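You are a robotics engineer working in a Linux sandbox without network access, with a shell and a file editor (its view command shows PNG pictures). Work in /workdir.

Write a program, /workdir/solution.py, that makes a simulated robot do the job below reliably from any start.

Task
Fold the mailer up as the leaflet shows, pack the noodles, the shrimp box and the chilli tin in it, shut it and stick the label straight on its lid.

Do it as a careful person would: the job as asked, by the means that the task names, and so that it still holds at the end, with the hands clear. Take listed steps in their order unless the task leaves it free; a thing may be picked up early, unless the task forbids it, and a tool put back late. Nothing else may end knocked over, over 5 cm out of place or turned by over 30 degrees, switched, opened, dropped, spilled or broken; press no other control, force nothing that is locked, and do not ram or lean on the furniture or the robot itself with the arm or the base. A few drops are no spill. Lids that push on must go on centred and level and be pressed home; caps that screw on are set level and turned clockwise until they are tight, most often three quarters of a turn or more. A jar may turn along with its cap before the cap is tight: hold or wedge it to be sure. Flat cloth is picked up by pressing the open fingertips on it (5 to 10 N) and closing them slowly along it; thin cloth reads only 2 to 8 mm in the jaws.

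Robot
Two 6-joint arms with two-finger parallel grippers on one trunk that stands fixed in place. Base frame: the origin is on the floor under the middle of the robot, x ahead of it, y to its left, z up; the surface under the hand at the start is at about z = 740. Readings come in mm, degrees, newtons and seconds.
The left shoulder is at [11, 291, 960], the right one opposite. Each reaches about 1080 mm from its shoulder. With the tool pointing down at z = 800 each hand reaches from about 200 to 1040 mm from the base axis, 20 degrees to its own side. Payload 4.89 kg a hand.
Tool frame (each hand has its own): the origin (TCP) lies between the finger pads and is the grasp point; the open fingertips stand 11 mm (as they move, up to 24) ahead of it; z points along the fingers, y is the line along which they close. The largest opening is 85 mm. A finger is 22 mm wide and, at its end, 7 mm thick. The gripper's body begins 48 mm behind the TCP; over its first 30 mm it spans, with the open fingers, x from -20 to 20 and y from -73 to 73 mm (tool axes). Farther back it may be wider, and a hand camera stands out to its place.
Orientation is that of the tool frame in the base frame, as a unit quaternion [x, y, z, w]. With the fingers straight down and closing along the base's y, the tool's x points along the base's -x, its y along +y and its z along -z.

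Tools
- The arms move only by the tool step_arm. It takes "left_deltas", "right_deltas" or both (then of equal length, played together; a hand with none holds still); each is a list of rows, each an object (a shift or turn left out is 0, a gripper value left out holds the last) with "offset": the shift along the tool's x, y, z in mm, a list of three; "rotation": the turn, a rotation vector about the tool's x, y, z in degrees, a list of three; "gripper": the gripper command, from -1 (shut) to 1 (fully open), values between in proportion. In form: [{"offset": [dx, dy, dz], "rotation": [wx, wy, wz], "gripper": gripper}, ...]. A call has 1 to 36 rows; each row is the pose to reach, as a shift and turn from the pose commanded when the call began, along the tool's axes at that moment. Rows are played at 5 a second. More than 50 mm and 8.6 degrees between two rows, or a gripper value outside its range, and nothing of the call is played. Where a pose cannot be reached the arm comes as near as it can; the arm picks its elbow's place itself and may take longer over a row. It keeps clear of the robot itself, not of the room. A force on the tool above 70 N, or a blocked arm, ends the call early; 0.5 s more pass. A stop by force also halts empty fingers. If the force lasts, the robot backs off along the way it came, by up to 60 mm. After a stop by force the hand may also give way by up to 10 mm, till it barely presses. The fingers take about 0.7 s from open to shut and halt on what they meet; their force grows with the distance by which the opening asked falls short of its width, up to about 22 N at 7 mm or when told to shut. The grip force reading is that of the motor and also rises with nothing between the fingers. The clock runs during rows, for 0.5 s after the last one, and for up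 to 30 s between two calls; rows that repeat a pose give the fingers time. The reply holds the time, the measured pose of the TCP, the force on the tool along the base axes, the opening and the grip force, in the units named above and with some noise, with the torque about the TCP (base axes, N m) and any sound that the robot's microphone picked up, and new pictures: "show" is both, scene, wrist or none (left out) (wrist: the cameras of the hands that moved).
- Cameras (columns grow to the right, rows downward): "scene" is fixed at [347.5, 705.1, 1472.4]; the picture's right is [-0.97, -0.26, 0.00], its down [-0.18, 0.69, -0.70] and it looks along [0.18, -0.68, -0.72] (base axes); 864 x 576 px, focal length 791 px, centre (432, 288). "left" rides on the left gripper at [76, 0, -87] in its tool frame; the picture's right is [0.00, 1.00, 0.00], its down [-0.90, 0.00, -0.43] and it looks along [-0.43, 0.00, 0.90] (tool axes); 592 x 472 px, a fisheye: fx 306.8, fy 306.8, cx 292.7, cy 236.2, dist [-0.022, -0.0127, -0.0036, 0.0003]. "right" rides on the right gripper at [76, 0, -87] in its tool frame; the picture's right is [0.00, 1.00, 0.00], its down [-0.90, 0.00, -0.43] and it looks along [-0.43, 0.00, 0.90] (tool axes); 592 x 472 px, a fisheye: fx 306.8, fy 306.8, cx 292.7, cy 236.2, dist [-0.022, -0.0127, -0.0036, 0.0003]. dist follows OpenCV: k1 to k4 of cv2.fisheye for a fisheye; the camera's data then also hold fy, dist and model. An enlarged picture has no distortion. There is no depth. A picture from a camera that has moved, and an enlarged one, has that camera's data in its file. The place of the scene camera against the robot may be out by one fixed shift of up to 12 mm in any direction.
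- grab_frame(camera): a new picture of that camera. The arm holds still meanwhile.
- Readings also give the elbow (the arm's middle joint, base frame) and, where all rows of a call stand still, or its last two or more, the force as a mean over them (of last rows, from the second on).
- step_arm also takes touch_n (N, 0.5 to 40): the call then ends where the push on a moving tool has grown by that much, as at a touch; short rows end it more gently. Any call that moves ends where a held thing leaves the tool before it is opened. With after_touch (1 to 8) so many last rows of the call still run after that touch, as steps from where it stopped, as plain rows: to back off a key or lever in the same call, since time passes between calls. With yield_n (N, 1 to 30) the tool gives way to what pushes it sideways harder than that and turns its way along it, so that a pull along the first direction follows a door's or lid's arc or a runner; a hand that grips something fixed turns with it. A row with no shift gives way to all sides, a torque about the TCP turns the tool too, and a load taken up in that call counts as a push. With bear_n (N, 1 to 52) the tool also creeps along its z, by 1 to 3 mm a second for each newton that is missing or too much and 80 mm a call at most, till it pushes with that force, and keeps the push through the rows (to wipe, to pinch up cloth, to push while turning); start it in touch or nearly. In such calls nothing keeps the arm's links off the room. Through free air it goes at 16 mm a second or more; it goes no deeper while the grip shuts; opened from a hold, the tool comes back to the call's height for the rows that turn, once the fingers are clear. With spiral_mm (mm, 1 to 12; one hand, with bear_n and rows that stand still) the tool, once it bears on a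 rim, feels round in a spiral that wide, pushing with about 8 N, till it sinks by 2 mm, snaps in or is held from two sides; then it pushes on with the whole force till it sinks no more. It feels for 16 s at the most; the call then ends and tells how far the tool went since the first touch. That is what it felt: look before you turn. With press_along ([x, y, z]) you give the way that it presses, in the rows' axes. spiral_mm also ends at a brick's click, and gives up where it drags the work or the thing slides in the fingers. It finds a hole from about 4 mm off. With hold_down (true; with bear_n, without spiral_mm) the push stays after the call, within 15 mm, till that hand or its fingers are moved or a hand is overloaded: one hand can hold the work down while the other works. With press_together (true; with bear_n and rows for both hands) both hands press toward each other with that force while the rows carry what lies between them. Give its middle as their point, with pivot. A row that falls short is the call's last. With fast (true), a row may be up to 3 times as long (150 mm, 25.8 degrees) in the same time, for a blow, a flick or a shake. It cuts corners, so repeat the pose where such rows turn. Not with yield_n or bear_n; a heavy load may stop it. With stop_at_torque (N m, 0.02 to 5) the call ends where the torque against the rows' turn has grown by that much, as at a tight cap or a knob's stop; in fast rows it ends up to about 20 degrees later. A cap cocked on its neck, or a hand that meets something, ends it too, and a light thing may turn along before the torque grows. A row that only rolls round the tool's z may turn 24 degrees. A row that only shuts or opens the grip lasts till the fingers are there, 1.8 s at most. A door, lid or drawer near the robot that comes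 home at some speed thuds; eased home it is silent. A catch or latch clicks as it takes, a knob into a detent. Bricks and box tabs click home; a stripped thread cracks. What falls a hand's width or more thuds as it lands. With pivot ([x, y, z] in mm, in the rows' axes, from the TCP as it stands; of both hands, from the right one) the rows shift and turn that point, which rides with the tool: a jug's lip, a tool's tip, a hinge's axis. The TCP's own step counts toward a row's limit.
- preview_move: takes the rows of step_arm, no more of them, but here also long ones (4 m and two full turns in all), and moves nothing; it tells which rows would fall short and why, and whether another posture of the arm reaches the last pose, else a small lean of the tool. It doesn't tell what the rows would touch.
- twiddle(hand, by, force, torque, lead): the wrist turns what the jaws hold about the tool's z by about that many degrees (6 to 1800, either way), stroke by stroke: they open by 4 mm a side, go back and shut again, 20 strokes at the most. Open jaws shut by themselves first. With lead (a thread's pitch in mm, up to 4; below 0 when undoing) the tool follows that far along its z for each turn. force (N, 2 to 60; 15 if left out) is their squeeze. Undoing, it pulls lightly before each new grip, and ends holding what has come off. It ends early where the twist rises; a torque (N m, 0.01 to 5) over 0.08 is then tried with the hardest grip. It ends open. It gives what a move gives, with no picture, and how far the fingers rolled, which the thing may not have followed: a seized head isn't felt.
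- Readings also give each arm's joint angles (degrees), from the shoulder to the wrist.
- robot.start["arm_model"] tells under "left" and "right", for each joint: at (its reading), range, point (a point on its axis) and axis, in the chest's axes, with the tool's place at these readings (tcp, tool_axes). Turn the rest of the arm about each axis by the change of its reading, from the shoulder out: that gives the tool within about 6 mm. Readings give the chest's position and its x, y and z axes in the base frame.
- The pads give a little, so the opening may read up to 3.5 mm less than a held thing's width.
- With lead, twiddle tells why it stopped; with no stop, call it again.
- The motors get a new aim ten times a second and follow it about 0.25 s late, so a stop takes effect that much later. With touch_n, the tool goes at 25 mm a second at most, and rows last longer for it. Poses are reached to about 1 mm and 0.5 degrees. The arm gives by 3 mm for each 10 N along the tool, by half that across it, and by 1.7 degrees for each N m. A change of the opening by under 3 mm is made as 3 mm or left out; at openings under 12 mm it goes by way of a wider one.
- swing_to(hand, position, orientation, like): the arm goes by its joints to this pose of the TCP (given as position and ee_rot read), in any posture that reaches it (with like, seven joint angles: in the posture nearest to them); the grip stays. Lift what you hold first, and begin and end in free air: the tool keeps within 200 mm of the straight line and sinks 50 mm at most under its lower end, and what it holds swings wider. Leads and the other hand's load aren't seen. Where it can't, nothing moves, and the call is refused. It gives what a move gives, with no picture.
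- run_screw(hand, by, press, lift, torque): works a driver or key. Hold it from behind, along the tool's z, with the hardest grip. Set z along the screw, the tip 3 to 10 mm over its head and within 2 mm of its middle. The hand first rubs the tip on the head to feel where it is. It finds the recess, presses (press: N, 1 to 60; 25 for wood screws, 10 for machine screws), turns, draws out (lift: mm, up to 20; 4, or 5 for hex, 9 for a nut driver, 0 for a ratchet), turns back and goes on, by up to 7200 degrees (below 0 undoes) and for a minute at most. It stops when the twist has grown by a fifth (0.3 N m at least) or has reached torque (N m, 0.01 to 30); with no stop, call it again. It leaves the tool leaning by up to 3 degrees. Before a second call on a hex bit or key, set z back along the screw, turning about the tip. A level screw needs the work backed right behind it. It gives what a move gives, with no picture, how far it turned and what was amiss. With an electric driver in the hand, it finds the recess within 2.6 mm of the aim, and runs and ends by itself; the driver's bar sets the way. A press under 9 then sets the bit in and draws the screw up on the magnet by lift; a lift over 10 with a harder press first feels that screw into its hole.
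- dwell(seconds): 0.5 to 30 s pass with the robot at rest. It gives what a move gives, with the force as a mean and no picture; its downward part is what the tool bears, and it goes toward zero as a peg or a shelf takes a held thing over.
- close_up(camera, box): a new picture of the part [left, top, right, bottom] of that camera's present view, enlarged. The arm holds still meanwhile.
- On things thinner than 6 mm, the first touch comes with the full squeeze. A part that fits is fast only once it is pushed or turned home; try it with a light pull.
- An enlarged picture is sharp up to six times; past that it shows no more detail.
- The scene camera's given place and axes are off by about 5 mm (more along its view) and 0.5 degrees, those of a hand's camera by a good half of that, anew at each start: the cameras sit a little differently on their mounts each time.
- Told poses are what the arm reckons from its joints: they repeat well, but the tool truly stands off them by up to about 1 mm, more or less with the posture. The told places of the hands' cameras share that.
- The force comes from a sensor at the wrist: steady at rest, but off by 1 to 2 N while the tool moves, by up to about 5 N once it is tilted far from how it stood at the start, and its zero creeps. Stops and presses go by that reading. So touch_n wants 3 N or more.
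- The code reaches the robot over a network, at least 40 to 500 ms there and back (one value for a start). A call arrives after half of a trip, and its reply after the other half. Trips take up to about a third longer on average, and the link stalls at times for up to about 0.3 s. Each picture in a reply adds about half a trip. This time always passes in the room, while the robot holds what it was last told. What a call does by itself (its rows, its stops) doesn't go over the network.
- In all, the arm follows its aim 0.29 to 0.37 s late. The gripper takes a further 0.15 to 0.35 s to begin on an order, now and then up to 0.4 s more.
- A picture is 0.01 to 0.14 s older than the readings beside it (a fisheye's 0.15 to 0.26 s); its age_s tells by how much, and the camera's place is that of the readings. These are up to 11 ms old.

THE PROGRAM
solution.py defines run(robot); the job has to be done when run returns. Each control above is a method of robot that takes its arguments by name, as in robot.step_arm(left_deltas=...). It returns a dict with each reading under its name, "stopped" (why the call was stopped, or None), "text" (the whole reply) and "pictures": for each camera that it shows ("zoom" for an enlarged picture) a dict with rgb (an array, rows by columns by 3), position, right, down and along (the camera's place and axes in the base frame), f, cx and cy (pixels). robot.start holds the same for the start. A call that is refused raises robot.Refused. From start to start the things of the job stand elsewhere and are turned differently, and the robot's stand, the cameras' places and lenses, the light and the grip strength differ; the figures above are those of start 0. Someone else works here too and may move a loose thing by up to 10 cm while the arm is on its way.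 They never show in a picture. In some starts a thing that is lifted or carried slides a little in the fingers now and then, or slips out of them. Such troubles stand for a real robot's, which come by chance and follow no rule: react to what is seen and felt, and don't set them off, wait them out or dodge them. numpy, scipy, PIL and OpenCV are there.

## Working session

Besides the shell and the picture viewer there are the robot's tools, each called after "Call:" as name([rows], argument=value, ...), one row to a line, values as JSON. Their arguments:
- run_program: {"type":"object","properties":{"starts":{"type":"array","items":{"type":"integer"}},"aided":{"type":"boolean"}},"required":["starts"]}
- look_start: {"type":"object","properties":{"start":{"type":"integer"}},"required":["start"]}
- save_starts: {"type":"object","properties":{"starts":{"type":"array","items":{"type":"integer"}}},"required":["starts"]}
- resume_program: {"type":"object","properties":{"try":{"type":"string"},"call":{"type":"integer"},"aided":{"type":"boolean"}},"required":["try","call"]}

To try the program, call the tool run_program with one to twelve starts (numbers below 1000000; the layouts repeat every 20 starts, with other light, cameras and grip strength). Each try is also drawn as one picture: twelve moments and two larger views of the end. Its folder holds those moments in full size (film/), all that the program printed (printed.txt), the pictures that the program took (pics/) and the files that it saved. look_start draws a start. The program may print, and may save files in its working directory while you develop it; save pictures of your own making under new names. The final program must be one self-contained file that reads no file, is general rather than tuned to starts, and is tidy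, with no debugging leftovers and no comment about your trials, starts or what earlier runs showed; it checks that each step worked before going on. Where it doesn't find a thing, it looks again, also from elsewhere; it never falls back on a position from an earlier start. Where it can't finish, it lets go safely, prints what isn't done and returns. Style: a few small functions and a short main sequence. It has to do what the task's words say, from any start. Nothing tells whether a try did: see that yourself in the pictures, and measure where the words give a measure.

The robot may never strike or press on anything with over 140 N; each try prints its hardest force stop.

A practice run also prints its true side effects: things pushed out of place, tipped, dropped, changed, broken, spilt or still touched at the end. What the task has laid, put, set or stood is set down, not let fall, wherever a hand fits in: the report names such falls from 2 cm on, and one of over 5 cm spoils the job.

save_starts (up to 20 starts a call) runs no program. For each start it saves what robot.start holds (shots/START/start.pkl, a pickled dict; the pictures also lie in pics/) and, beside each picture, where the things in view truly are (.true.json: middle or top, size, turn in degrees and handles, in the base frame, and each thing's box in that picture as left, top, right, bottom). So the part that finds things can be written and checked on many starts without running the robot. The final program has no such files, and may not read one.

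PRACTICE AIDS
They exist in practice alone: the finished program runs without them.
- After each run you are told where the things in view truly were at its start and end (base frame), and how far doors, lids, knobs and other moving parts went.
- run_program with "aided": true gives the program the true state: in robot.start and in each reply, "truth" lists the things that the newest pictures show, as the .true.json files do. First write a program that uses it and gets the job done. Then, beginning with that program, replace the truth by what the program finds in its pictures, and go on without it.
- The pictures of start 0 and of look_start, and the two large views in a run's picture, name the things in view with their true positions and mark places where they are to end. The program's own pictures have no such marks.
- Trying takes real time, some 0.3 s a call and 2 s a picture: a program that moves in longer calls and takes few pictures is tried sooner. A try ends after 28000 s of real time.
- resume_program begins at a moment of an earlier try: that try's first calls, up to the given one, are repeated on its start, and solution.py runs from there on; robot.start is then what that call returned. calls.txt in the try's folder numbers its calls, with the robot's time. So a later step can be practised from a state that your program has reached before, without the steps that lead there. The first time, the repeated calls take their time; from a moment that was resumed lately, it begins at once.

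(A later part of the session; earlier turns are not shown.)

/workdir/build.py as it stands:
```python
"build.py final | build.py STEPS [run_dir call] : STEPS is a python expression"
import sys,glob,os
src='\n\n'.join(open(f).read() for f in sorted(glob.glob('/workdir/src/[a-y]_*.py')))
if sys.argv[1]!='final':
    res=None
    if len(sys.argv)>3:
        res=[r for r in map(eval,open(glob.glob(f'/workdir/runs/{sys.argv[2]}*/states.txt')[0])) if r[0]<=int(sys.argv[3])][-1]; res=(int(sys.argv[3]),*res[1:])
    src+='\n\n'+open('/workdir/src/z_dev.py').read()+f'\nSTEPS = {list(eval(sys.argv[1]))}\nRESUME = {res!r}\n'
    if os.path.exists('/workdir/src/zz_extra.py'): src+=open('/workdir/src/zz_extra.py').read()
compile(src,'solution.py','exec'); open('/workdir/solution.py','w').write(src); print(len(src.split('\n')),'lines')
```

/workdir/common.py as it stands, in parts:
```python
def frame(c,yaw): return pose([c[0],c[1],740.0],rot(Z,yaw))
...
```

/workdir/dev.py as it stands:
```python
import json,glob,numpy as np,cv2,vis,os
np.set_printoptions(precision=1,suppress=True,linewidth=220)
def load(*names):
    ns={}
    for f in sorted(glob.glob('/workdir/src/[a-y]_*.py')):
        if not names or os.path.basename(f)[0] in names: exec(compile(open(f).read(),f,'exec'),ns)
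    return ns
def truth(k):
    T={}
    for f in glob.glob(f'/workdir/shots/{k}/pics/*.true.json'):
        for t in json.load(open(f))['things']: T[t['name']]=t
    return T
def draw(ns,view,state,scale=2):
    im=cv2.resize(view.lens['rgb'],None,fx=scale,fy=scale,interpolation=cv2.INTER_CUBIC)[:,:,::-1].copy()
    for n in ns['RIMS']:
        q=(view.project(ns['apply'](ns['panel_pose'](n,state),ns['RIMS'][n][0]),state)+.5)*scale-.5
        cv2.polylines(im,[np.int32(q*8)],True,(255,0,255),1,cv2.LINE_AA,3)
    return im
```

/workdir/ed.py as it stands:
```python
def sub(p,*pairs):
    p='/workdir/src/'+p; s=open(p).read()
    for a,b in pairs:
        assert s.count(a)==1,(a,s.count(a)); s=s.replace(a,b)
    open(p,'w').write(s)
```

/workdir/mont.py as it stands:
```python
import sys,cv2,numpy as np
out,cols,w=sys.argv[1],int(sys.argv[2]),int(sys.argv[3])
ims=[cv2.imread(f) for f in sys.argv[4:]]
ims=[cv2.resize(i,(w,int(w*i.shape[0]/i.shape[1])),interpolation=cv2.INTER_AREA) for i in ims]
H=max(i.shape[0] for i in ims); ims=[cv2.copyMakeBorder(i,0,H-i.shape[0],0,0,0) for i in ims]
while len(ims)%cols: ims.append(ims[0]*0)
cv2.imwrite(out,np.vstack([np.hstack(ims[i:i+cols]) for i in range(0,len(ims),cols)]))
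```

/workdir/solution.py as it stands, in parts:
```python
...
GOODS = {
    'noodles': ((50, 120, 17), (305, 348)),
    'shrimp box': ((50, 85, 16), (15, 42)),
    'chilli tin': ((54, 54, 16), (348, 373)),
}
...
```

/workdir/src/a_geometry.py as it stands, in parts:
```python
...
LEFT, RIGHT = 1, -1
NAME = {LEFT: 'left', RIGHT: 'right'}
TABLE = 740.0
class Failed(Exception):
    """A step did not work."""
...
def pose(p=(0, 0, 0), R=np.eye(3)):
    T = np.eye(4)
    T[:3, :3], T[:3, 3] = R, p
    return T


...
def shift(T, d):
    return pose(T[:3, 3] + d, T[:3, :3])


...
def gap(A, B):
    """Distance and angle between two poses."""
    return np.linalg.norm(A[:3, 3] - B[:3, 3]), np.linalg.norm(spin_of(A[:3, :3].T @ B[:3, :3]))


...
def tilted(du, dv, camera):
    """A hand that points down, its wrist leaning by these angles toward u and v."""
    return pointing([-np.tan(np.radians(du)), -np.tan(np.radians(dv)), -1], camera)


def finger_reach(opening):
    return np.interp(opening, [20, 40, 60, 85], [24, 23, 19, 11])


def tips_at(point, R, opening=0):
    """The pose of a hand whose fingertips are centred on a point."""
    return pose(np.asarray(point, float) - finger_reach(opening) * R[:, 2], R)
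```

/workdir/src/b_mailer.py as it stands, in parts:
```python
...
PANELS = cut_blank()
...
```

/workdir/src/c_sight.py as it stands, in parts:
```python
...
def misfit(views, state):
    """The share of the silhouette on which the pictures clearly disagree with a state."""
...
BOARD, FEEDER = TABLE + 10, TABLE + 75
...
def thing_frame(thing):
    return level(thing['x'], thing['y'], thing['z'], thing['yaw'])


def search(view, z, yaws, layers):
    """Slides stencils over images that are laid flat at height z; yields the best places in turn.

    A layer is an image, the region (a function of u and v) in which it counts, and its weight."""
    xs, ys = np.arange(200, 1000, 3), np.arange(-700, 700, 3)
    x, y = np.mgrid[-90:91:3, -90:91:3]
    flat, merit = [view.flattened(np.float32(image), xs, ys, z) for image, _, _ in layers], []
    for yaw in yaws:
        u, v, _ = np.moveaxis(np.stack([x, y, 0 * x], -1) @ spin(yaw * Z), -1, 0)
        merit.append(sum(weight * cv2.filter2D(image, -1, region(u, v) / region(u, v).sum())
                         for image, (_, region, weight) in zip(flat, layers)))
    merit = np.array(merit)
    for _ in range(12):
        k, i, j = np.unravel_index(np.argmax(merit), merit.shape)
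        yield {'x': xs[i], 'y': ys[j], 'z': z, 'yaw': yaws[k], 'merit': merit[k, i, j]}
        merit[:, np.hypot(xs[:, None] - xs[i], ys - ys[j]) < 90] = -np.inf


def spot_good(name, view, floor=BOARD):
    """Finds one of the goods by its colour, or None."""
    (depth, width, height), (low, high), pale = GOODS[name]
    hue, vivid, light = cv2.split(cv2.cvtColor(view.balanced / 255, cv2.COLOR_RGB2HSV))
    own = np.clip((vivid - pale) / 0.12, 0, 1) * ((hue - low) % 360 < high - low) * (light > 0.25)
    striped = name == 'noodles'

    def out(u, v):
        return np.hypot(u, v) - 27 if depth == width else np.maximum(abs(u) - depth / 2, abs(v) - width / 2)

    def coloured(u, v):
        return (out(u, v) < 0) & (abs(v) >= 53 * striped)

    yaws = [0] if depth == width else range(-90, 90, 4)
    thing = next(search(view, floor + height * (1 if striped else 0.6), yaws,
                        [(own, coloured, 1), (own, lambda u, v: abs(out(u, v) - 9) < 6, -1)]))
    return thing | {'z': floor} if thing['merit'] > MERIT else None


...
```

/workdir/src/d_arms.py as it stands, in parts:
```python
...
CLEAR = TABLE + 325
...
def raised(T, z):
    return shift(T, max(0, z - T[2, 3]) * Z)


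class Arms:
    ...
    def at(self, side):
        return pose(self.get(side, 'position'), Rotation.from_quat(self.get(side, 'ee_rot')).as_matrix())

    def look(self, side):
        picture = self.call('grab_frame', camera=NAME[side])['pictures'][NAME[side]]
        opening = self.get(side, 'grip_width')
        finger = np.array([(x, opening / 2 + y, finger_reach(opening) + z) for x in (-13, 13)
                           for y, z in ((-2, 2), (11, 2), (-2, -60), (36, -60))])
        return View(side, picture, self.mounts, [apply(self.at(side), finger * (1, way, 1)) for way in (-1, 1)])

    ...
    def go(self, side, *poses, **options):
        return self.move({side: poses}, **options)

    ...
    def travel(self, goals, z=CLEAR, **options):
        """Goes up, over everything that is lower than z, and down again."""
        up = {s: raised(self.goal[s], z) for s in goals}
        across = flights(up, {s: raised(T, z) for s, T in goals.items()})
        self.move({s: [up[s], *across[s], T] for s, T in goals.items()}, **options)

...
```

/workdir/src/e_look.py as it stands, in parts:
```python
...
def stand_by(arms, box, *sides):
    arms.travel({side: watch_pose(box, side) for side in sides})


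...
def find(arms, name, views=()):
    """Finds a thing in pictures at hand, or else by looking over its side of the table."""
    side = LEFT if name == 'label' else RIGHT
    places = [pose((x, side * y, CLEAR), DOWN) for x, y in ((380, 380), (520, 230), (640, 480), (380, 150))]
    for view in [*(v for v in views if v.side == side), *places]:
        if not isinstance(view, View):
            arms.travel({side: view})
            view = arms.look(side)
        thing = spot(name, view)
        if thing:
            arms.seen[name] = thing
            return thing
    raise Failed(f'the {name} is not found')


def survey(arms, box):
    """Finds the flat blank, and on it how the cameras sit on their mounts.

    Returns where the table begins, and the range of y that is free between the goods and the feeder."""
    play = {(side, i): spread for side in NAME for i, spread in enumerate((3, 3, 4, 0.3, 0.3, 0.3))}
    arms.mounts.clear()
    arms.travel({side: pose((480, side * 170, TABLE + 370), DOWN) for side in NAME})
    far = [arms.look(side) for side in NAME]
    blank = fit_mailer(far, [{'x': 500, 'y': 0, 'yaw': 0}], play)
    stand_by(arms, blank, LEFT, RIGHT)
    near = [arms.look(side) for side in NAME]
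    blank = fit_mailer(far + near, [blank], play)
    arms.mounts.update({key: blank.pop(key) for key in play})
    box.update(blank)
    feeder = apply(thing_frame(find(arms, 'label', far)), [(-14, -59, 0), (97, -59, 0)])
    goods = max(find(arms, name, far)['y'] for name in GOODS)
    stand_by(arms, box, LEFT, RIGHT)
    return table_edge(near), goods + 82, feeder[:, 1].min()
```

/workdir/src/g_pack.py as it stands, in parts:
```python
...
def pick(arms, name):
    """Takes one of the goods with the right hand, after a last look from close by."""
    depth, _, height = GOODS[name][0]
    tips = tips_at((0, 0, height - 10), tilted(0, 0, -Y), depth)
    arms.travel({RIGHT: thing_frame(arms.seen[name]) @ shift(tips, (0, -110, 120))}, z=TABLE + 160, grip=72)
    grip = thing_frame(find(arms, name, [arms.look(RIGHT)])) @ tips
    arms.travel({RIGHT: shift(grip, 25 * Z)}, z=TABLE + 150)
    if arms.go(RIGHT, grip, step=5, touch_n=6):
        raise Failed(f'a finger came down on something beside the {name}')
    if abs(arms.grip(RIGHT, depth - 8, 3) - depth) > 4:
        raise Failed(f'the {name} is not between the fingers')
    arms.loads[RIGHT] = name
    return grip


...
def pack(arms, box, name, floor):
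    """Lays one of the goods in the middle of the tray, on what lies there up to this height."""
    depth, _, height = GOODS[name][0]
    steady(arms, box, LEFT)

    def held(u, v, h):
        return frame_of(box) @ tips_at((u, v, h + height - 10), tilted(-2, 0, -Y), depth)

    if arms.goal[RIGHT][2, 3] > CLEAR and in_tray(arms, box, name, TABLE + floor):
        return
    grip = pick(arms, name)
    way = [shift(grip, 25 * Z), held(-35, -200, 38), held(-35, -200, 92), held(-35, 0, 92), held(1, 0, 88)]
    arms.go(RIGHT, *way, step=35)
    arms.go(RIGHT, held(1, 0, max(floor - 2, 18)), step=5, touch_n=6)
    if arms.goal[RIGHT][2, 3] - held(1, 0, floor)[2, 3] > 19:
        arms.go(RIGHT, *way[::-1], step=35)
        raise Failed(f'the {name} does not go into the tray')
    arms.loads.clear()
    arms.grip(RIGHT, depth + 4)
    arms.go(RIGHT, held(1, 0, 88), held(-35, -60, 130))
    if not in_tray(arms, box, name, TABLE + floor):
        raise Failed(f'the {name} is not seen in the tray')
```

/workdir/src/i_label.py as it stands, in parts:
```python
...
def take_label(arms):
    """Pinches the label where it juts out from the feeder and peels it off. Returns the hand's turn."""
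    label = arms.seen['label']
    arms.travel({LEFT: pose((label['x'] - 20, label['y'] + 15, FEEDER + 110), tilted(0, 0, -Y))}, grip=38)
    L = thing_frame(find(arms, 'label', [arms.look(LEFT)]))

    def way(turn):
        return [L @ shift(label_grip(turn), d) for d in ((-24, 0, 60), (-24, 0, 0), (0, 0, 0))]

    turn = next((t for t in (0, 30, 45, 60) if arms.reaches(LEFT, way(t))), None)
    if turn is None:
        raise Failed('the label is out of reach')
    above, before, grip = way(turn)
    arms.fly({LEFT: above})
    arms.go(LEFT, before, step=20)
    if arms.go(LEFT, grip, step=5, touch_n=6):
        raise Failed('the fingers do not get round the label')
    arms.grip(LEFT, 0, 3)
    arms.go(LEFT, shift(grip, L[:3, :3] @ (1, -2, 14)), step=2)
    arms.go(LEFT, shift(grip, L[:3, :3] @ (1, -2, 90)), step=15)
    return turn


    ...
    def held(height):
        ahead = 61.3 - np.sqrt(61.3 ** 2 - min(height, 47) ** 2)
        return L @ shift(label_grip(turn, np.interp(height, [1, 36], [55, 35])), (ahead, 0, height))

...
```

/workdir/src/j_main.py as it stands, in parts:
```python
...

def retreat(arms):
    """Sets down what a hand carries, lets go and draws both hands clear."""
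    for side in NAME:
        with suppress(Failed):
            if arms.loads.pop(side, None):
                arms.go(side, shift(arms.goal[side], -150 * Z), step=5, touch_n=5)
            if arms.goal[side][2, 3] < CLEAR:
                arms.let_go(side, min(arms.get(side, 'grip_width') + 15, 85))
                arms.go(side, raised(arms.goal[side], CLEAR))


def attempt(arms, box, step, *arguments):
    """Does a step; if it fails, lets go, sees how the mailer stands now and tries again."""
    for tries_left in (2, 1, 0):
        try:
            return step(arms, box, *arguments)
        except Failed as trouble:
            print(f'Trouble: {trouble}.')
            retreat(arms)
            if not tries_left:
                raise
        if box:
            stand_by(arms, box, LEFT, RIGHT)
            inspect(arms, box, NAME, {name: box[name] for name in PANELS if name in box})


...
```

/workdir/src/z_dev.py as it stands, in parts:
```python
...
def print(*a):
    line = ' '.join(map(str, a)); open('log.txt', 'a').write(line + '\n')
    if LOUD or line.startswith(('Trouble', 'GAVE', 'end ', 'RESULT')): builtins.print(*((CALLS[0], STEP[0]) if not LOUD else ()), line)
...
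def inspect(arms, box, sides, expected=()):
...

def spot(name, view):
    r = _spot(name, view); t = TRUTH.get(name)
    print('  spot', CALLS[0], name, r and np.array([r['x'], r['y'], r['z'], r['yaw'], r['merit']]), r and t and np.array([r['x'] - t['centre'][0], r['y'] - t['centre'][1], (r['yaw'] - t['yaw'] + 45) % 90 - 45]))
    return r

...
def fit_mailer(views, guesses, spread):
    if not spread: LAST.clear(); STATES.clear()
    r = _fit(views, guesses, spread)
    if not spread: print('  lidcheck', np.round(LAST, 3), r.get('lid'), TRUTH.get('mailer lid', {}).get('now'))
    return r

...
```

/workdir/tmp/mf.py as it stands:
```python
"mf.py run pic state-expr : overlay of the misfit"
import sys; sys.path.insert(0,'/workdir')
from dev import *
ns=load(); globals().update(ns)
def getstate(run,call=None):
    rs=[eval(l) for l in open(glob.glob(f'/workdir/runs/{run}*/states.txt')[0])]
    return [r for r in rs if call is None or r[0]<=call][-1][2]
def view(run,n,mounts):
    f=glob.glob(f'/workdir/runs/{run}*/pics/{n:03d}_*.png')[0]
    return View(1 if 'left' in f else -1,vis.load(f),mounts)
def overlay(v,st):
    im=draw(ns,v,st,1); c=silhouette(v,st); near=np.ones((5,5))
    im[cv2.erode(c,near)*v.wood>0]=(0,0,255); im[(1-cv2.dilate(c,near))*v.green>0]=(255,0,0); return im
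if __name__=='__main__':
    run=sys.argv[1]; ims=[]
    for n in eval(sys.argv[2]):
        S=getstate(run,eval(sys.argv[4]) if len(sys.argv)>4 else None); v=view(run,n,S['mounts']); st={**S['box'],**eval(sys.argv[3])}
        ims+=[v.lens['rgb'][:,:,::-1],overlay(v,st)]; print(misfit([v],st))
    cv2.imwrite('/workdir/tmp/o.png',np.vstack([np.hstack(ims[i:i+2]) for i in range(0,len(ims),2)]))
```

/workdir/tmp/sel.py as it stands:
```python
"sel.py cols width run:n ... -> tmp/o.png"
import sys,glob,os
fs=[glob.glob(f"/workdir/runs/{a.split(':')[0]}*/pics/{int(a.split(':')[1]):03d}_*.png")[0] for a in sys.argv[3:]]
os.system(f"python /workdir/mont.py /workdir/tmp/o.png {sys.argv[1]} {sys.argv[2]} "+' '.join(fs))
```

```bash
cd /workdir && cat > tmp/t12.py <<'E'
import sys; sys.path.insert(0,'/workdir'); sys.path.insert(0,'/workdir/tmp')
from mf import *
ns['MERIT']=-1
for run,k,L in (('063_start17',17,((203,0,750),(214,0,743),(216,1,750),(225,1,760),(227,2,750),(236,2,776))),('059_start3',3,((239,0,750),(250,0,743),(255,1,750),(264,1,760),(270,2,750),(278,2,776)))):
    S=getstate(run); T=truth(k)
    for n,i,z in L:
        name=list(GOODS)[i]; r=spot_good(name,view(run,n,S['mounts']),z); c=T[name]['centre'] if z==750 else (S['box']['x'],S['box']['y'])
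        print(run,n,name,round(r['merit'],2),np.array([r['x']-c[0],r['y']-c[1],(r['yaw']-(T[name]['yaw']+90)*(z==750)+90)%180-90]))
S=getstate('063_start17'); st={**S['box'],'right wing':94}
for n in (246,247,249,250):
    try: print(n,misfit([view('063_start17',n,S['mounts'])],st))
    except IndexError: pass
E
cd tmp && python t12.py; cd ..; tail -8 runs/063_start17/log.txt; python tmp/sel.py 4 480 063_start17:216 059_start3:255 063_start17:225 059_start3:264 063_start17:227 059_start3:270 063_start17:236 059_start3:278
```

```text
063_start17 203 noodles 0.62 [ 1. -1.  0.]
063_start17 214 noodles 0.86 [1.8 0.6 2. ]
063_start17 216 shrimp box 0.66 [ 1. -4.  1.]
063_start17 225 shrimp box 0.85 [1.8 6.6 2. ]
063_start17 227 chilli tin 0.89 [2. 1. 4.]
063_start17 236 chilli tin 0.98 [ 1.8 -2.4  0. ]
059_start3 239 noodles 0.79 [-3.  0. -1.]
059_start3 250 noodles 0.88 [ 1.6  0.3 -2. ]
059_start3 255 shrimp box 0.46 [ 2. 20.  0.]
059_start3 264 shrimp box 0.81 [  1.6 -17.7   2. ]
059_start3 270 chilli tin 0.93 [-1.  2. -1.]
059_start3 278 chilli tin 0.86 [-1.4  0.3  0. ]
246 0.0027408814
247 0.0005780824
249 0.0028127418
250 0.00074324885
  spot 189 chilli tin [ 560.  -337.   750.     0.     0.9] [2. 4. 4.]
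== fold_wing [-1] call 197 t 480.9
    stop 204 stopped in row 3 (left hand): the held thing left the tool; the commanded pose is now the measured o
    misfit 207 [0.08799999952316284, 0.11900000274181366, 0.08799999952316284, 0.08799999952316284, 0.08799999952316284, 0.08799999952316284, 0.08799999952316284, 0.1120000034570694, 0.08799999952316284, 0.09700000286102295] {'x': 451, 'y': 48, 'yaw': 0, 'FW': 90, 'LFE': 88, 'RFE': 88, 'tip': 0, 'BW': 89, 'LBE': 88, 'RBE': 88, 'ROW': 90, 'RWT': 90, 'RIW': 90, 'LOW': 90, 'LWT': 90, 'LIW': 90, 'RW': 93}
Trouble: the mailer is not seen in the shape that it should have.
    misfit 210 [0.1550000011920929, 0.1550000011920929, 0.1899999976158142, 0.1899999976158142, 0.15399999916553497, 0.15399999916553497, 0.20900000631809235, 0.20900000631809235, 0.23600000143051147, 0.23600000143051147] {'x': 452, 'y': 48, 'yaw': 0, 'FW': 89, 'LFE': 86, 'RFE': 86, 'tip': 0, 'BW': 89, 'LBE': 86, 'RBE': 85, 'ROW': 88, 'RWT': 97, 'RIW': 88, 'LOW': 87, 'LWT': 165, 'LIW': 14}
GAVE UP the mailer is not seen in the shape that it should have ['inspect:1220', 'inspect:613', 'fit_mailer:1237', 'fit_mailer:335']
end call 210 t 519.4
```

View /workdir/tmp/o.png

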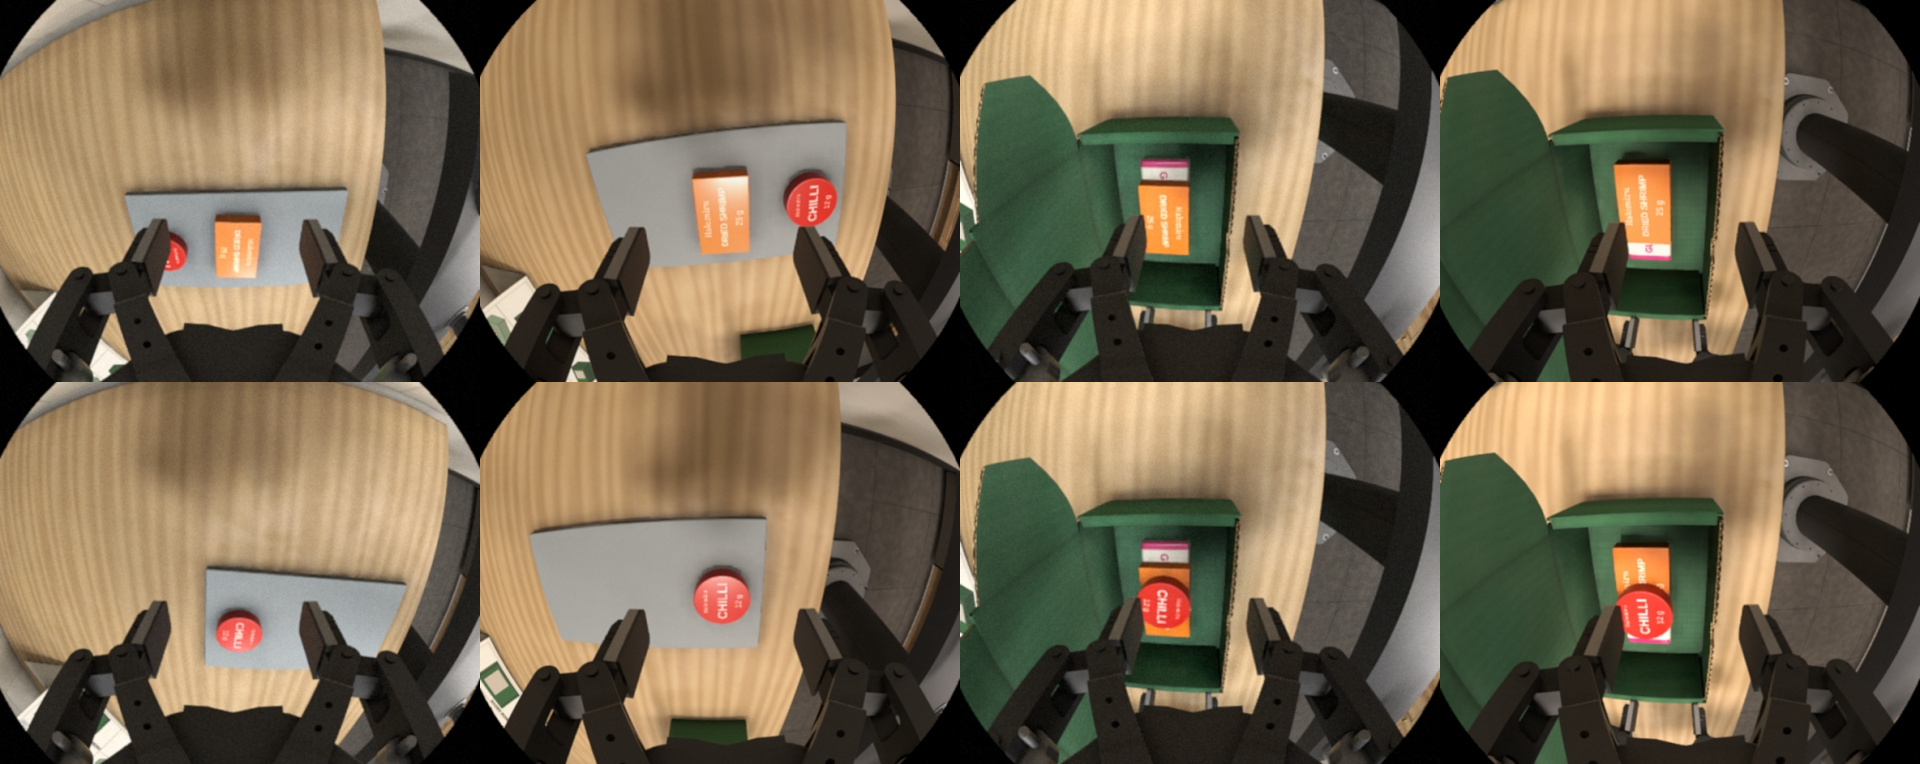

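```bash
cd /workdir && python - <<'E'
from ed import sub
sub('c_sight.py',("> MERIT else","> 0.55 else"),("np.arange(200, 1000, 3)","np.arange(290, 1000, 3)"))
sub('e_look.py',("""def survey(arms, box):""","""def look_closely(arms, name, viewpoint, opening):
    \"\"\"Goes to a viewpoint beside a thing, follows the thing if it has been moved, and returns its frame.\"\"\"
    for _ in range(3):
        before = thing_frame(arms.seen[name])
        arms.travel({side_of(name): viewpoint(before)}, z=TABLE + 180, grip=opening)
        now = thing_frame(find(arms, name, [arms.look(side_of(name))]))
        if gap(before, now)[0] < 20:
            break
    return now


def survey(arms, box):"""),
("""def spot(name, view):""","""def side_of(name):
    return LEFT if name == 'label' else RIGHT


def spot(name, view):"""),
("""    side = LEFT if name == 'label' else RIGHT
    places""","""    side = side_of(name)
    places"""))
sub('g_pack.py',("""    tips = tips_at((0, 0, height - 10), tilted(0, 0, -Y), depth)
    arms.travel({RIGHT: thing_frame(arms.seen[name]) @ shift(tips, (0, -110, 120))}, z=TABLE + 160, grip=72)
    grip = thing_frame(find(arms, name, [arms.look(RIGHT)])) @ tips
    arms.travel({RIGHT: shift(grip, 25 * Z)}, z=TABLE + 150)
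    if arms.go(RIGHT, grip, step=5, touch_n=6):
        raise Failed(f'a finger came down on something beside the {name}')
    if abs(arms.grip(RIGHT, depth - 8, 3) - depth) > 4:
        raise Failed(f'the {name} is not between the fingers')
    arms.loads[RIGHT] = name
    return grip
""","""    tips = tips_at((0, 0, 0), tilted(0, 0, -Y), 72)
    on_board = look_closely(arms, name, lambda T: T @ shift(tips, (0, -110, 120)), 72) @ tips
    arms.travel({RIGHT: shift(on_board, 30 * Z)}, z=TABLE + 150)
    arms.go(RIGHT, shift(on_board, (TABLE - BOARD - 3) * Z), step=4, touch_n=5)
    floor = arms.at(RIGHT)[2, 3] - on_board[2, 3]
    if floor > 5:
        raise Failed(f'a finger came down on something beside the {name}')
    grip = shift(on_board, (floor + height - 10 + finger_reach(depth) - finger_reach(72)) * Z)
    arms.go(RIGHT, grip)
    if abs(arms.grip(RIGHT, depth - 8, 3) - depth) > 4:
        raise Failed(f'the {name} is not between the fingers')
    arms.loads[RIGHT] = name
    return grip
"""))
sub('i_label.py',("""    label = arms.seen['label']
    arms.travel({LEFT: pose((label['x'] - 20, label['y'] + 15, FEEDER + 110), tilted(0, 0, -Y))}, grip=38)
    L = thing_frame(find(arms, 'label', [arms.look(LEFT)]))
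""","""    arms.go(LEFT, raised(arms.goal[LEFT], CLEAR))
    L = look_closely(arms, 'label', lambda T: pose(T[:3, 3] + (-20, 15, 110), tilted(0, 0, -Y)), 38)
"""))
sub('j_main.py',("""    for tries_left in (2, 1, 0):
        try:
            return step(arms, box, *arguments)
        except Failed as trouble:
            print(f'Trouble: {trouble}.')
            retreat(arms)
            if not tries_left:
                raise
        if box:
            stand_by(arms, box, LEFT, RIGHT)
            inspect(arms, box, NAME, {name: box[name] for name in PANELS if name in box})
""","""    for tries in range(1, TRIES + 1):
        try:
            if tries > 1 and box:
                stand_by(arms, box, LEFT, RIGHT)
                inspect(arms, box, NAME)
            return step(arms, box, *arguments)
        except Failed as trouble:
            print(f'Trouble: {trouble}.')
            retreat(arms)
            if tries == TRIES:
                raise
"""),
("""def retreat(arms):""","""TRIES = 4


def retreat(arms):"""))
sub('z_dev.py',("    if not spread: print('  lidcheck'","    if not spread and len(guesses) > 1: print('  lidcheck'"))
E
python build.py 'range(13)'; grep -n "travel" src/d_arms.py | head
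```

```text
1312 lines
118:    def travel(self, goals, z=CLEAR, **options):
```

```bash
cd /workdir && python - <<'E'
from ed import sub
sub('i_label.py',("""    arms.go(LEFT, raised(arms.goal[LEFT], CLEAR))
""",""))
sub('g_pack.py',("""        raise Failed(f'the {name} is not seen in the tray')""","""        raise Failed(f'the {name} is not seen in the tray')
    arms.go(RIGHT, held(-35, -200, 150))"""))
E
python build.py 'range(13)'
```

```text
1312 lines
```

Call:
run_program(starts=[0,8,6,17], aided=true)

```text
start 0: the program ran to its end; ended at 742 s after 342 calls; force stops 0; side effects: none; picture: runs/069_start0/film.png
truly, at the start (base frame, mm): mailer middle [443.0, -2.0, 741.0], turned -93.0 degrees; noodles middle [568.0, -365.0, 758.0], turned -83.0 degrees; mailer inside top [447.0, -2.0, 743.0], turned -93.0 degrees; shrimp box middle [480.0, -368.0, 758.0], turned -88.0 degrees; chilli tin middle [393.0, -381.0, 758.0], turned -85.0 degrees; label middle [519.0, 289.0, 815.0], turned -57.0 degrees; mailer left lid wing middle [644.0, 101.0, 741.0], turned to 0.0 degrees (shut 90.0, open 0.0); mailer lid middle [637.0, -14.0, 741.0], turned to -0.0 degrees (shut 90.0, open 0.0); mailer tuck flap middle [730.0, -19.0, 741.0], turned to -0.0 degrees (shut 90.0, open 0.0); mailer left back ear middle [547.0, 115.0, 741.0], turned to 0.0 degrees (shut 90.0, open 0.0); mailer back wall middle [541.0, -8.0, 741.0], turned to -0.0 degrees (shut 90.0, open 0.0); mailer right lid wing middle [630.0, -128.0, 741.0], turned to 0.0 degrees (shut 90.0, open 0.0); goods board middle [480.0, -373.0, 745.0], turned -85.0 degrees; mailer right back ear middle [532.0, -130.0, 741.0], turned to 0.0 degrees (shut 90.0, open 0.0); mailer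 left outer wall middle [451.0, 133.0, 741.0], turned to 0.0 degrees (shut 90.0, open 0.0); mailer left wall top middle [453.0, 172.0, 741.0], turned to 0.0 degrees (shut 90.0, open 0.0)
truly, at the end (base frame, mm): label middle [453.0, -57.0, 814.0], turned -89.0 degrees; mailer right wall top middle [452.0, -128.0, 814.0], turned to 93.2 degrees (shut 90.0, open 0.0); mailer left wall top middle [450.0, 62.0, 814.0], turned to 92.7 degrees (shut 90.0, open 0.0); mailer right lid wing middle [454.0, -118.0, 785.0], turned to 93.9 degrees (shut 90.0, open 0.0); mailer left lid wing middle [452.0, 52.0, 785.0], turned to 93.7 degrees (shut 90.0, open 0.0); mailer right outer wall middle [452.0, -131.0, 778.0], turned to 89.6 degrees (shut 90.0, open 0.0); mailer left outer wall middle [450.0, 66.0, 778.0], turned to 89.6 degrees (shut 90.0, open 0.0); mailer right inner wall middle [452.0, -124.0, 778.0], turned to 86.2 degrees (shut 90.0, open 0.0); mailer left inner wall middle [450.0, 59.0, 778.0], turned to 86.7 degrees (shut 90.0, open 0.0); mailer lid middle [452.0, -33.0, 812.0], turned to 91.5 degrees (shut 90.0, open 0.0); mailer back wall middle [512.0, -32.0, 778.0], turned to 90.7 degrees (shut 90.0, open 0.0); mailer front wall middle [389.0, -34.0, 778.0], turned to 89.4 degrees (shut 90.0, open 0.0); mailer tuck flap middle [393.0, -33.0, 777.0], turned to 88.1 degrees (shut 90.0, open 0.0); label feeder middle [549.0, 308.0, 777.0], turned -56.0 degrees; goods board middle [480.0, -373.0, 745.0], turned -85.0 degrees
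truly, parts that move: mailer left lid wing turns from 90 (shut) to 0 (open) degrees: 0 at the start, 0 to 172 on the way, 93.7 at the end; mailer lid turns from 90 (shut) to 0 (open) degrees: -0 at the start, -11.5 to 91.5 on the way, 91.5 at the end; mailer tuck flap turns from 90 (shut) to 0 (open) degrees: -0 at the start, -0.4 to 111.7 on the way, 88.1 at the end; mailer left back ear turns from 90 (shut) to 0 (open) degrees: 0 at the start, -49.8 to 172 on the way, 89.6 at the end; mailer back wall turns from 90 (shut) to 0 (open) degrees: -0 at the start, -0 to 154.2 on the way, 90.7 at the end; mailer right lid wing turns from 90 (shut) to 0 (open) degrees: 0 at the start, 0 to 172 on the way, 93.9 at the end; mailer right back ear turns from 90 (shut) to 0 (open) degrees: 0 at the start, -49.8 to 164.8 on the way, 89.6 at the end; mailer left outer wall turns from 90 (shut) to 0 (open) degrees: 0 at the start, 0 to 90.3 on the way, 89.6 at the end
179 pack('noodles',) Trouble: the noodles slipped from the fingers.
342 stick_label() RESULT label [  1.7 -24.   74. ] 0.4 lid 91.5
342 stick_label() end call 342 t 740.2

start 8: the program ran to its end; ended at 404 s after 206 calls; force stops 0; side effects: none; picture: runs/069_start8/film.png
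truly, at the start (base frame, mm): mailer middle [440.0, 51.0, 741.0], turned -116.0 degrees; noodles middle [556.0, -299.0, 758.0], turned -93.0 degrees; mailer inside top [444.0, 49.0, 743.0], turned -116.0 degrees; shrimp box middle [469.0, -287.0, 758.0], turned -98.0 degrees; chilli tin middle [381.0, -285.0, 758.0], turned -95.0 degrees; label middle [532.0, 468.0, 815.0], turned -91.0 degrees; mailer left back ear middle [581.0, 119.0, 741.0], turned to 0.0 degrees (shut 90.0, open 0.0); mailer left outer wall middle [500.0, 172.0, 741.0], turned to 0.0 degrees (shut 90.0, open 0.0); mailer left wall top middle [517.0, 208.0, 741.0], turned to 0.0 degrees (shut 90.0, open 0.0); mailer left inner wall middle [534.0, 243.0, 741.0], turned to 0.0 degrees (shut 90.0, open 0.0); mailer back wall middle [529.0, 8.0, 741.0], turned to -0.0 degrees (shut 90.0, open 0.0); mailer left lid wing middle [665.0, 68.0, 741.0], turned to 0.0 degrees (shut 90.0, open 0.0); mailer left front ear middle [407.0, 204.0, 741.0], turned to -0.0 degrees (shut 90.0, open 0.0); mailer lid middle [615.0, -35.0, 741.0], turned to -0.0 degrees (shut 90.0, open 0.0); goods board middle [468.0, -292.0, 745.0], turned -95.0 degrees; mailer front wall middle [353.0, 94.0, 741.0], turned to 0.0 degrees (shut 90.0, open 0.0)
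truly, at the end (base frame, mm): mailer middle [439.0, 79.0, 741.0], turned -90.0 degrees; noodles middle [556.0, -299.0, 758.0], turned -93.0 degrees; mailer inside top [443.0, 79.0, 743.0], turned -90.0 degrees; shrimp box middle [469.0, -287.0, 758.0], turned -98.0 degrees; chilli tin middle [381.0, -285.0, 758.0], turned -95.0 degrees; label middle [532.0, 468.0, 815.0], turned -91.0 degrees; mailer tuck flap middle [504.0, 78.0, 967.0], turned to 0.6 degrees (shut 90.0, open 0.0); mailer right lid wing middle [502.0, -36.0, 875.0], turned to 0.9 degrees (shut 90.0, open 0.0); mailer lid middle [503.0, 78.0, 874.0], turned to -0.0 degrees (shut 90.0, open 0.0); mailer right wall top middle [439.0, -17.0, 815.0], turned to 86.7 degrees (shut 90.0, open 0.0); mailer left lid wing middle [503.0, 193.0, 875.0], turned to 0.2 degrees (shut 90.0, open 0.0); mailer right inner wall middle [439.0, -13.0, 779.0], turned to 92.7 degrees (shut 90.0, open 0.0); mailer right outer wall middle [439.0, -20.0, 778.0], turned to 89.6 degrees (shut 90.0, open 0.0); mailer left front ear middle [362.0, 197.0, 776.0], turned to -32.7 degrees (shut 90.0, open 0.0); mailer front wall middle [377.0, 79.0, 778.0], turned to 88.7 degrees (shut 90.0, open 0.0); mailer back wall middle [501.0, 78.0, 778.0], turned to 89.2 degrees (shut 90.0, open 0.0)
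truly, parts that move: mailer left back ear turns from 90 (shut) to 0 (open) degrees: 0 at the start, -46.8 to 172 on the way, 100.1 at the end; mailer left outer wall turns from 90 (shut) to 0 (open) degrees: 0 at the start, 0 to 1.8 on the way, 0.1 at the end; mailer left wall top turns from 90 (shut) to 0 (open) degrees: 0 at the start, 0 to 0.1 on the way, 0.1 at the end; mailer left inner wall turns from 90 (shut) to 0 (open) degrees: 0 at the start, -0.1 to 0 on the way, -0 at the end; mailer back wall turns from 90 (shut) to 0 (open) degrees: -0 at the start, -0 to 153.4 on the way, 89.2 at the end; mailer left lid wing turns from 90 (shut) to 0 (open) degrees: 0 at the start, 0 to 0.2 on the way, 0.2 at the end; mailer left front ear turns from 90 (shut) to 0 (open) degrees: -0 at the start, -69.3 to -0 on the way, -32.7 at the end; mailer lid turns from 90 (shut) to 0 (open) degrees: -0 at the start, -4.5 to 1 on the way, -0 at the end
131 fold_side(1,) Trouble: a place is out of reach.
154 fold_side(1,) Trouble: a place is out of reach.
177 fold_side(1,) Trouble: a place is out of reach.
200 fold_side(1,) Trouble: a place is out of reach.
206 fold_side(1,) GAVE UP a place is out of reach ['fold_side:906', 'fold_ear:822', 'go:560', 'move:554']
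206 fold_side(1,) end call 206 t 403.9

start 6: the program ran to its end; ended at 626 s after 319 calls; force stops 0; side effects: none; picture: runs/069_start6/film.png
truly, at the start (base frame, mm): mailer middle [609.0, 79.0, 741.0], turned -61.0 degrees; noodles middle [643.0, -324.0, 758.0], turned -80.0 degrees; mailer inside top [612.0, 81.0, 743.0], turned -61.0 degrees; shrimp box middle [555.0, -331.0, 758.0], turned -85.0 degrees; chilli tin middle [469.0, -349.0, 758.0], turned -82.0 degrees; label middle [587.0, 400.0, 815.0], turned -109.0 degrees; goods board middle [556.0, -336.0, 745.0], turned -82.0 degrees; mailer left outer wall middle [543.0, 197.0, 741.0], turned to 0.0 degrees (shut 90.0, open 0.0); mailer left wall top middle [524.0, 232.0, 741.0], turned to 0.0 degrees (shut 90.0, open 0.0); mailer left front ear middle [465.0, 139.0, 741.0], turned to -0.0 degrees (shut 90.0, open 0.0); mailer left inner wall middle [504.0, 266.0, 741.0], turned to 0.0 degrees (shut 90.0, open 0.0); mailer left back ear middle [633.0, 233.0, 741.0], turned to 0.0 degrees (shut 90.0, open 0.0); mailer front wall middle [524.0, 31.0, 741.0], turned to 0.0 degrees (shut 90.0, open 0.0); mailer back wall middle [695.0, 127.0, 741.0], turned to -0.0 degrees (shut 90.0, open 0.0); label feeder middle [622.0, 389.0, 777.0], turned -109.0 degrees; mailer right inner wall middle [713.0, -108.0, 741.0], turned to 0.0 degrees (shut 90.0, open 0.0)
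truly, at the end (base frame, mm): label middle [528.0, 18.0, 814.0], turned -89.0 degrees; mailer right wall top middle [525.0, -57.0, 815.0], turned to 87.6 degrees (shut 90.0, open 0.0); mailer left wall top middle [524.0, 133.0, 814.0], turned to 92.7 degrees (shut 90.0, open 0.0); mailer right lid wing middle [527.0, -47.0, 785.0], turned to 93.4 degrees (shut 90.0, open 0.0); mailer left lid wing middle [525.0, 124.0, 785.0], turned to 93.4 degrees (shut 90.0, open 0.0); mailer right outer wall middle [525.0, -60.0, 778.0], turned to 89.6 degrees (shut 90.0, open 0.0); mailer right inner wall middle [525.0, -53.0, 779.0], turned to 91.8 degrees (shut 90.0, open 0.0); mailer left outer wall middle [523.0, 137.0, 778.0], turned to 89.6 degrees (shut 90.0, open 0.0); mailer lid middle [525.0, 38.0, 812.0], turned to 91.5 degrees (shut 90.0, open 0.0); mailer left inner wall middle [524.0, 130.0, 778.0], turned to 86.7 degrees (shut 90.0, open 0.0); mailer back wall middle [585.0, 39.0, 778.0], turned to 90.7 degrees (shut 90.0, open 0.0); mailer front wall middle [462.0, 38.0, 778.0], turned to 89.4 degrees (shut 90.0, open 0.0); label feeder middle [614.0, 391.0, 777.0], turned -107.0 degrees; goods board middle [556.0, -336.0, 745.0], turned -82.0 degrees
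truly, parts that move: mailer left outer wall turns from 90 (shut) to 0 (open) degrees: 0 at the start, 0 to 90.3 on the way, 89.6 at the end; mailer left wall top turns from 90 (shut) to 0 (open) degrees: 0 at the start, 0 to 98.4 on the way, 92.7 at the end; mailer left front ear turns from 90 (shut) to 0 (open) degrees: -0 at the start, -68.2 to 165.1 on the way, 89.6 at the end; mailer left inner wall turns from 90 (shut) to 0 (open) degrees: 0 at the start, 0 to 109 on the way, 86.7 at the end; mailer left back ear turns from 90 (shut) to 0 (open) degrees: 0 at the start, -47.3 to 172 on the way, 89.6 at the end; mailer front wall turns from 90 (shut) to 0 (open) degrees: 0 at the start, 0 to 158.3 on the way, 89.4 at the end; mailer back wall turns from 90 (shut) to 0 (open) degrees: -0 at the start, -0 to 153.5 on the way, 90.7 at the end; mailer right inner wall turns from 90 (shut) to 0 (open) degrees: 0 at the start, -0.4 to 110.7 on the way, 91.8 at the end
319 stick_label() RESULT label [  3.4 -20.   74. ] 0.7 lid 91.5
319 stick_label() end call 319 t 625.5

start 17: the program ran to its end; ended at 535 s after 225 calls; force stops 4, the hardest at 93 N; side effects: none; picture: runs/069_start17/film.png
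truly, at the start (base frame, mm): mailer middle [415.0, 64.0, 741.0], turned -91.0 degrees; noodles middle [382.0, -327.0, 758.0], turned 88.0 degrees; mailer inside top [419.0, 64.0, 743.0], turned -91.0 degrees; shrimp box middle [469.0, -339.0, 758.0], turned 83.0 degrees; chilli tin middle [558.0, -341.0, 758.0], turned 86.0 degrees; label middle [458.0, 400.0, 815.0], turned -91.0 degrees; mailer left lid wing middle [611.0, 175.0, 741.0], turned to 0.0 degrees (shut 90.0, open 0.0); mailer left back ear middle [514.0, 185.0, 741.0], turned to 0.0 degrees (shut 90.0, open 0.0); mailer lid middle [610.0, 61.0, 741.0], turned to -0.0 degrees (shut 90.0, open 0.0); mailer tuck flap middle [702.0, 60.0, 741.0], turned to -0.0 degrees (shut 90.0, open 0.0); label feeder middle [495.0, 399.0, 777.0], turned -91.0 degrees; mailer back wall middle [513.0, 62.0, 741.0], turned to -0.0 degrees (shut 90.0, open 0.0); mailer left wall top middle [418.0, 239.0, 741.0], turned to 0.0 degrees (shut 90.0, open 0.0); mailer left outer wall middle [417.0, 199.0, 741.0], turned to 0.0 degrees (shut 90.0, open 0.0); mailer left inner wall middle [418.0, 278.0, 741.0], turned to 0.0 degrees (shut 90.0, open 0.0); mailer right lid wing middle [608.0, -53.0, 741.0], turned to 0.0 degrees (shut 90.0, open 0.0)
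truly, at the end (base frame, mm): mailer middle [449.0, 4.0, 741.0], turned -83.0 degrees; noodles middle [382.0, -327.0, 758.0], turned 88.0 degrees; mailer inside top [453.0, 4.0, 743.0], turned -83.0 degrees; shrimp box middle [469.0, -339.0, 758.0], turned 83.0 degrees; chilli tin middle [558.0, -341.0, 758.0], turned 86.0 degrees; label middle [458.0, 400.0, 815.0], turned -90.0 degrees; mailer tuck flap middle [512.0, 11.0, 967.0], turned to 0.8 degrees (shut 90.0, open 0.0); mailer right lid wing middle [525.0, -102.0, 875.0], turned to -0.9 degrees (shut 90.0, open 0.0); mailer lid middle [511.0, 11.0, 874.0], turned to -0.0 degrees (shut 90.0, open 0.0); mailer right wall top middle [460.0, -91.0, 815.0], turned to 89.0 degrees (shut 90.0, open 0.0); mailer left lid wing middle [498.0, 125.0, 875.0], turned to 0.1 degrees (shut 90.0, open 0.0); mailer right inner wall middle [459.0, -87.0, 779.0], turned to 90.4 degrees (shut 90.0, open 0.0); mailer right outer wall middle [460.0, -94.0, 778.0], turned to 89.6 degrees (shut 90.0, open 0.0); mailer front wall middle [387.0, -3.0, 778.0], turned to 89.4 degrees (shut 90.0, open 0.0); mailer back wall middle [510.0, 11.0, 778.0], turned to 89.4 degrees (shut 90.0, open 0.0); label feeder middle [495.0, 400.0, 777.0], turned -90.0 degrees
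truly, parts that move: mailer left lid wing turns from 90 (shut) to 0 (open) degrees: 0 at the start, 0 to 0.1 on the way, 0.1 at the end; mailer left back ear turns from 90 (shut) to 0 (open) degrees: 0 at the start, -48.1 to 172 on the way, 101.3 at the end; mailer lid turns from 90 (shut) to 0 (open) degrees: -0 at the start, -5.2 to 1 on the way, -0 at the end; mailer tuck flap turns from 90 (shut) to 0 (open) degrees: -0 at the start, -0 to 0.8 on the way, 0.8 at the end; mailer back wall turns from 90 (shut) to 0 (open) degrees: -0 at the start, -0 to 153.7 on the way, 89.4 at the end; mailer left wall top turns from 90 (shut) to 0 (open) degrees: 0 at the start, 0 to 0.1 on the way, 0 at the end; mailer left outer wall turns from 90 (shut) to 0 (open) degrees: 0 at the start, 0 to 2.8 on the way, 0.4 at the end; mailer left inner wall turns from 90 (shut) to 0 (open) degrees: 0 at the start, 0 to 0.1 on the way, -0 at the end
132 fold_side(1,) Trouble: a hand met something.
161 fold_side(1,) Trouble: a hand met something.
190 fold_side(1,) Trouble: a hand met something.
219 fold_side(1,) Trouble: a hand met something.
225 fold_side(1,) GAVE UP a hand met something ['fold_side:907', 'raise_side:848', 'go:560', 'move:554']
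225 fold_side(1,) end call 225 t 535.3
```

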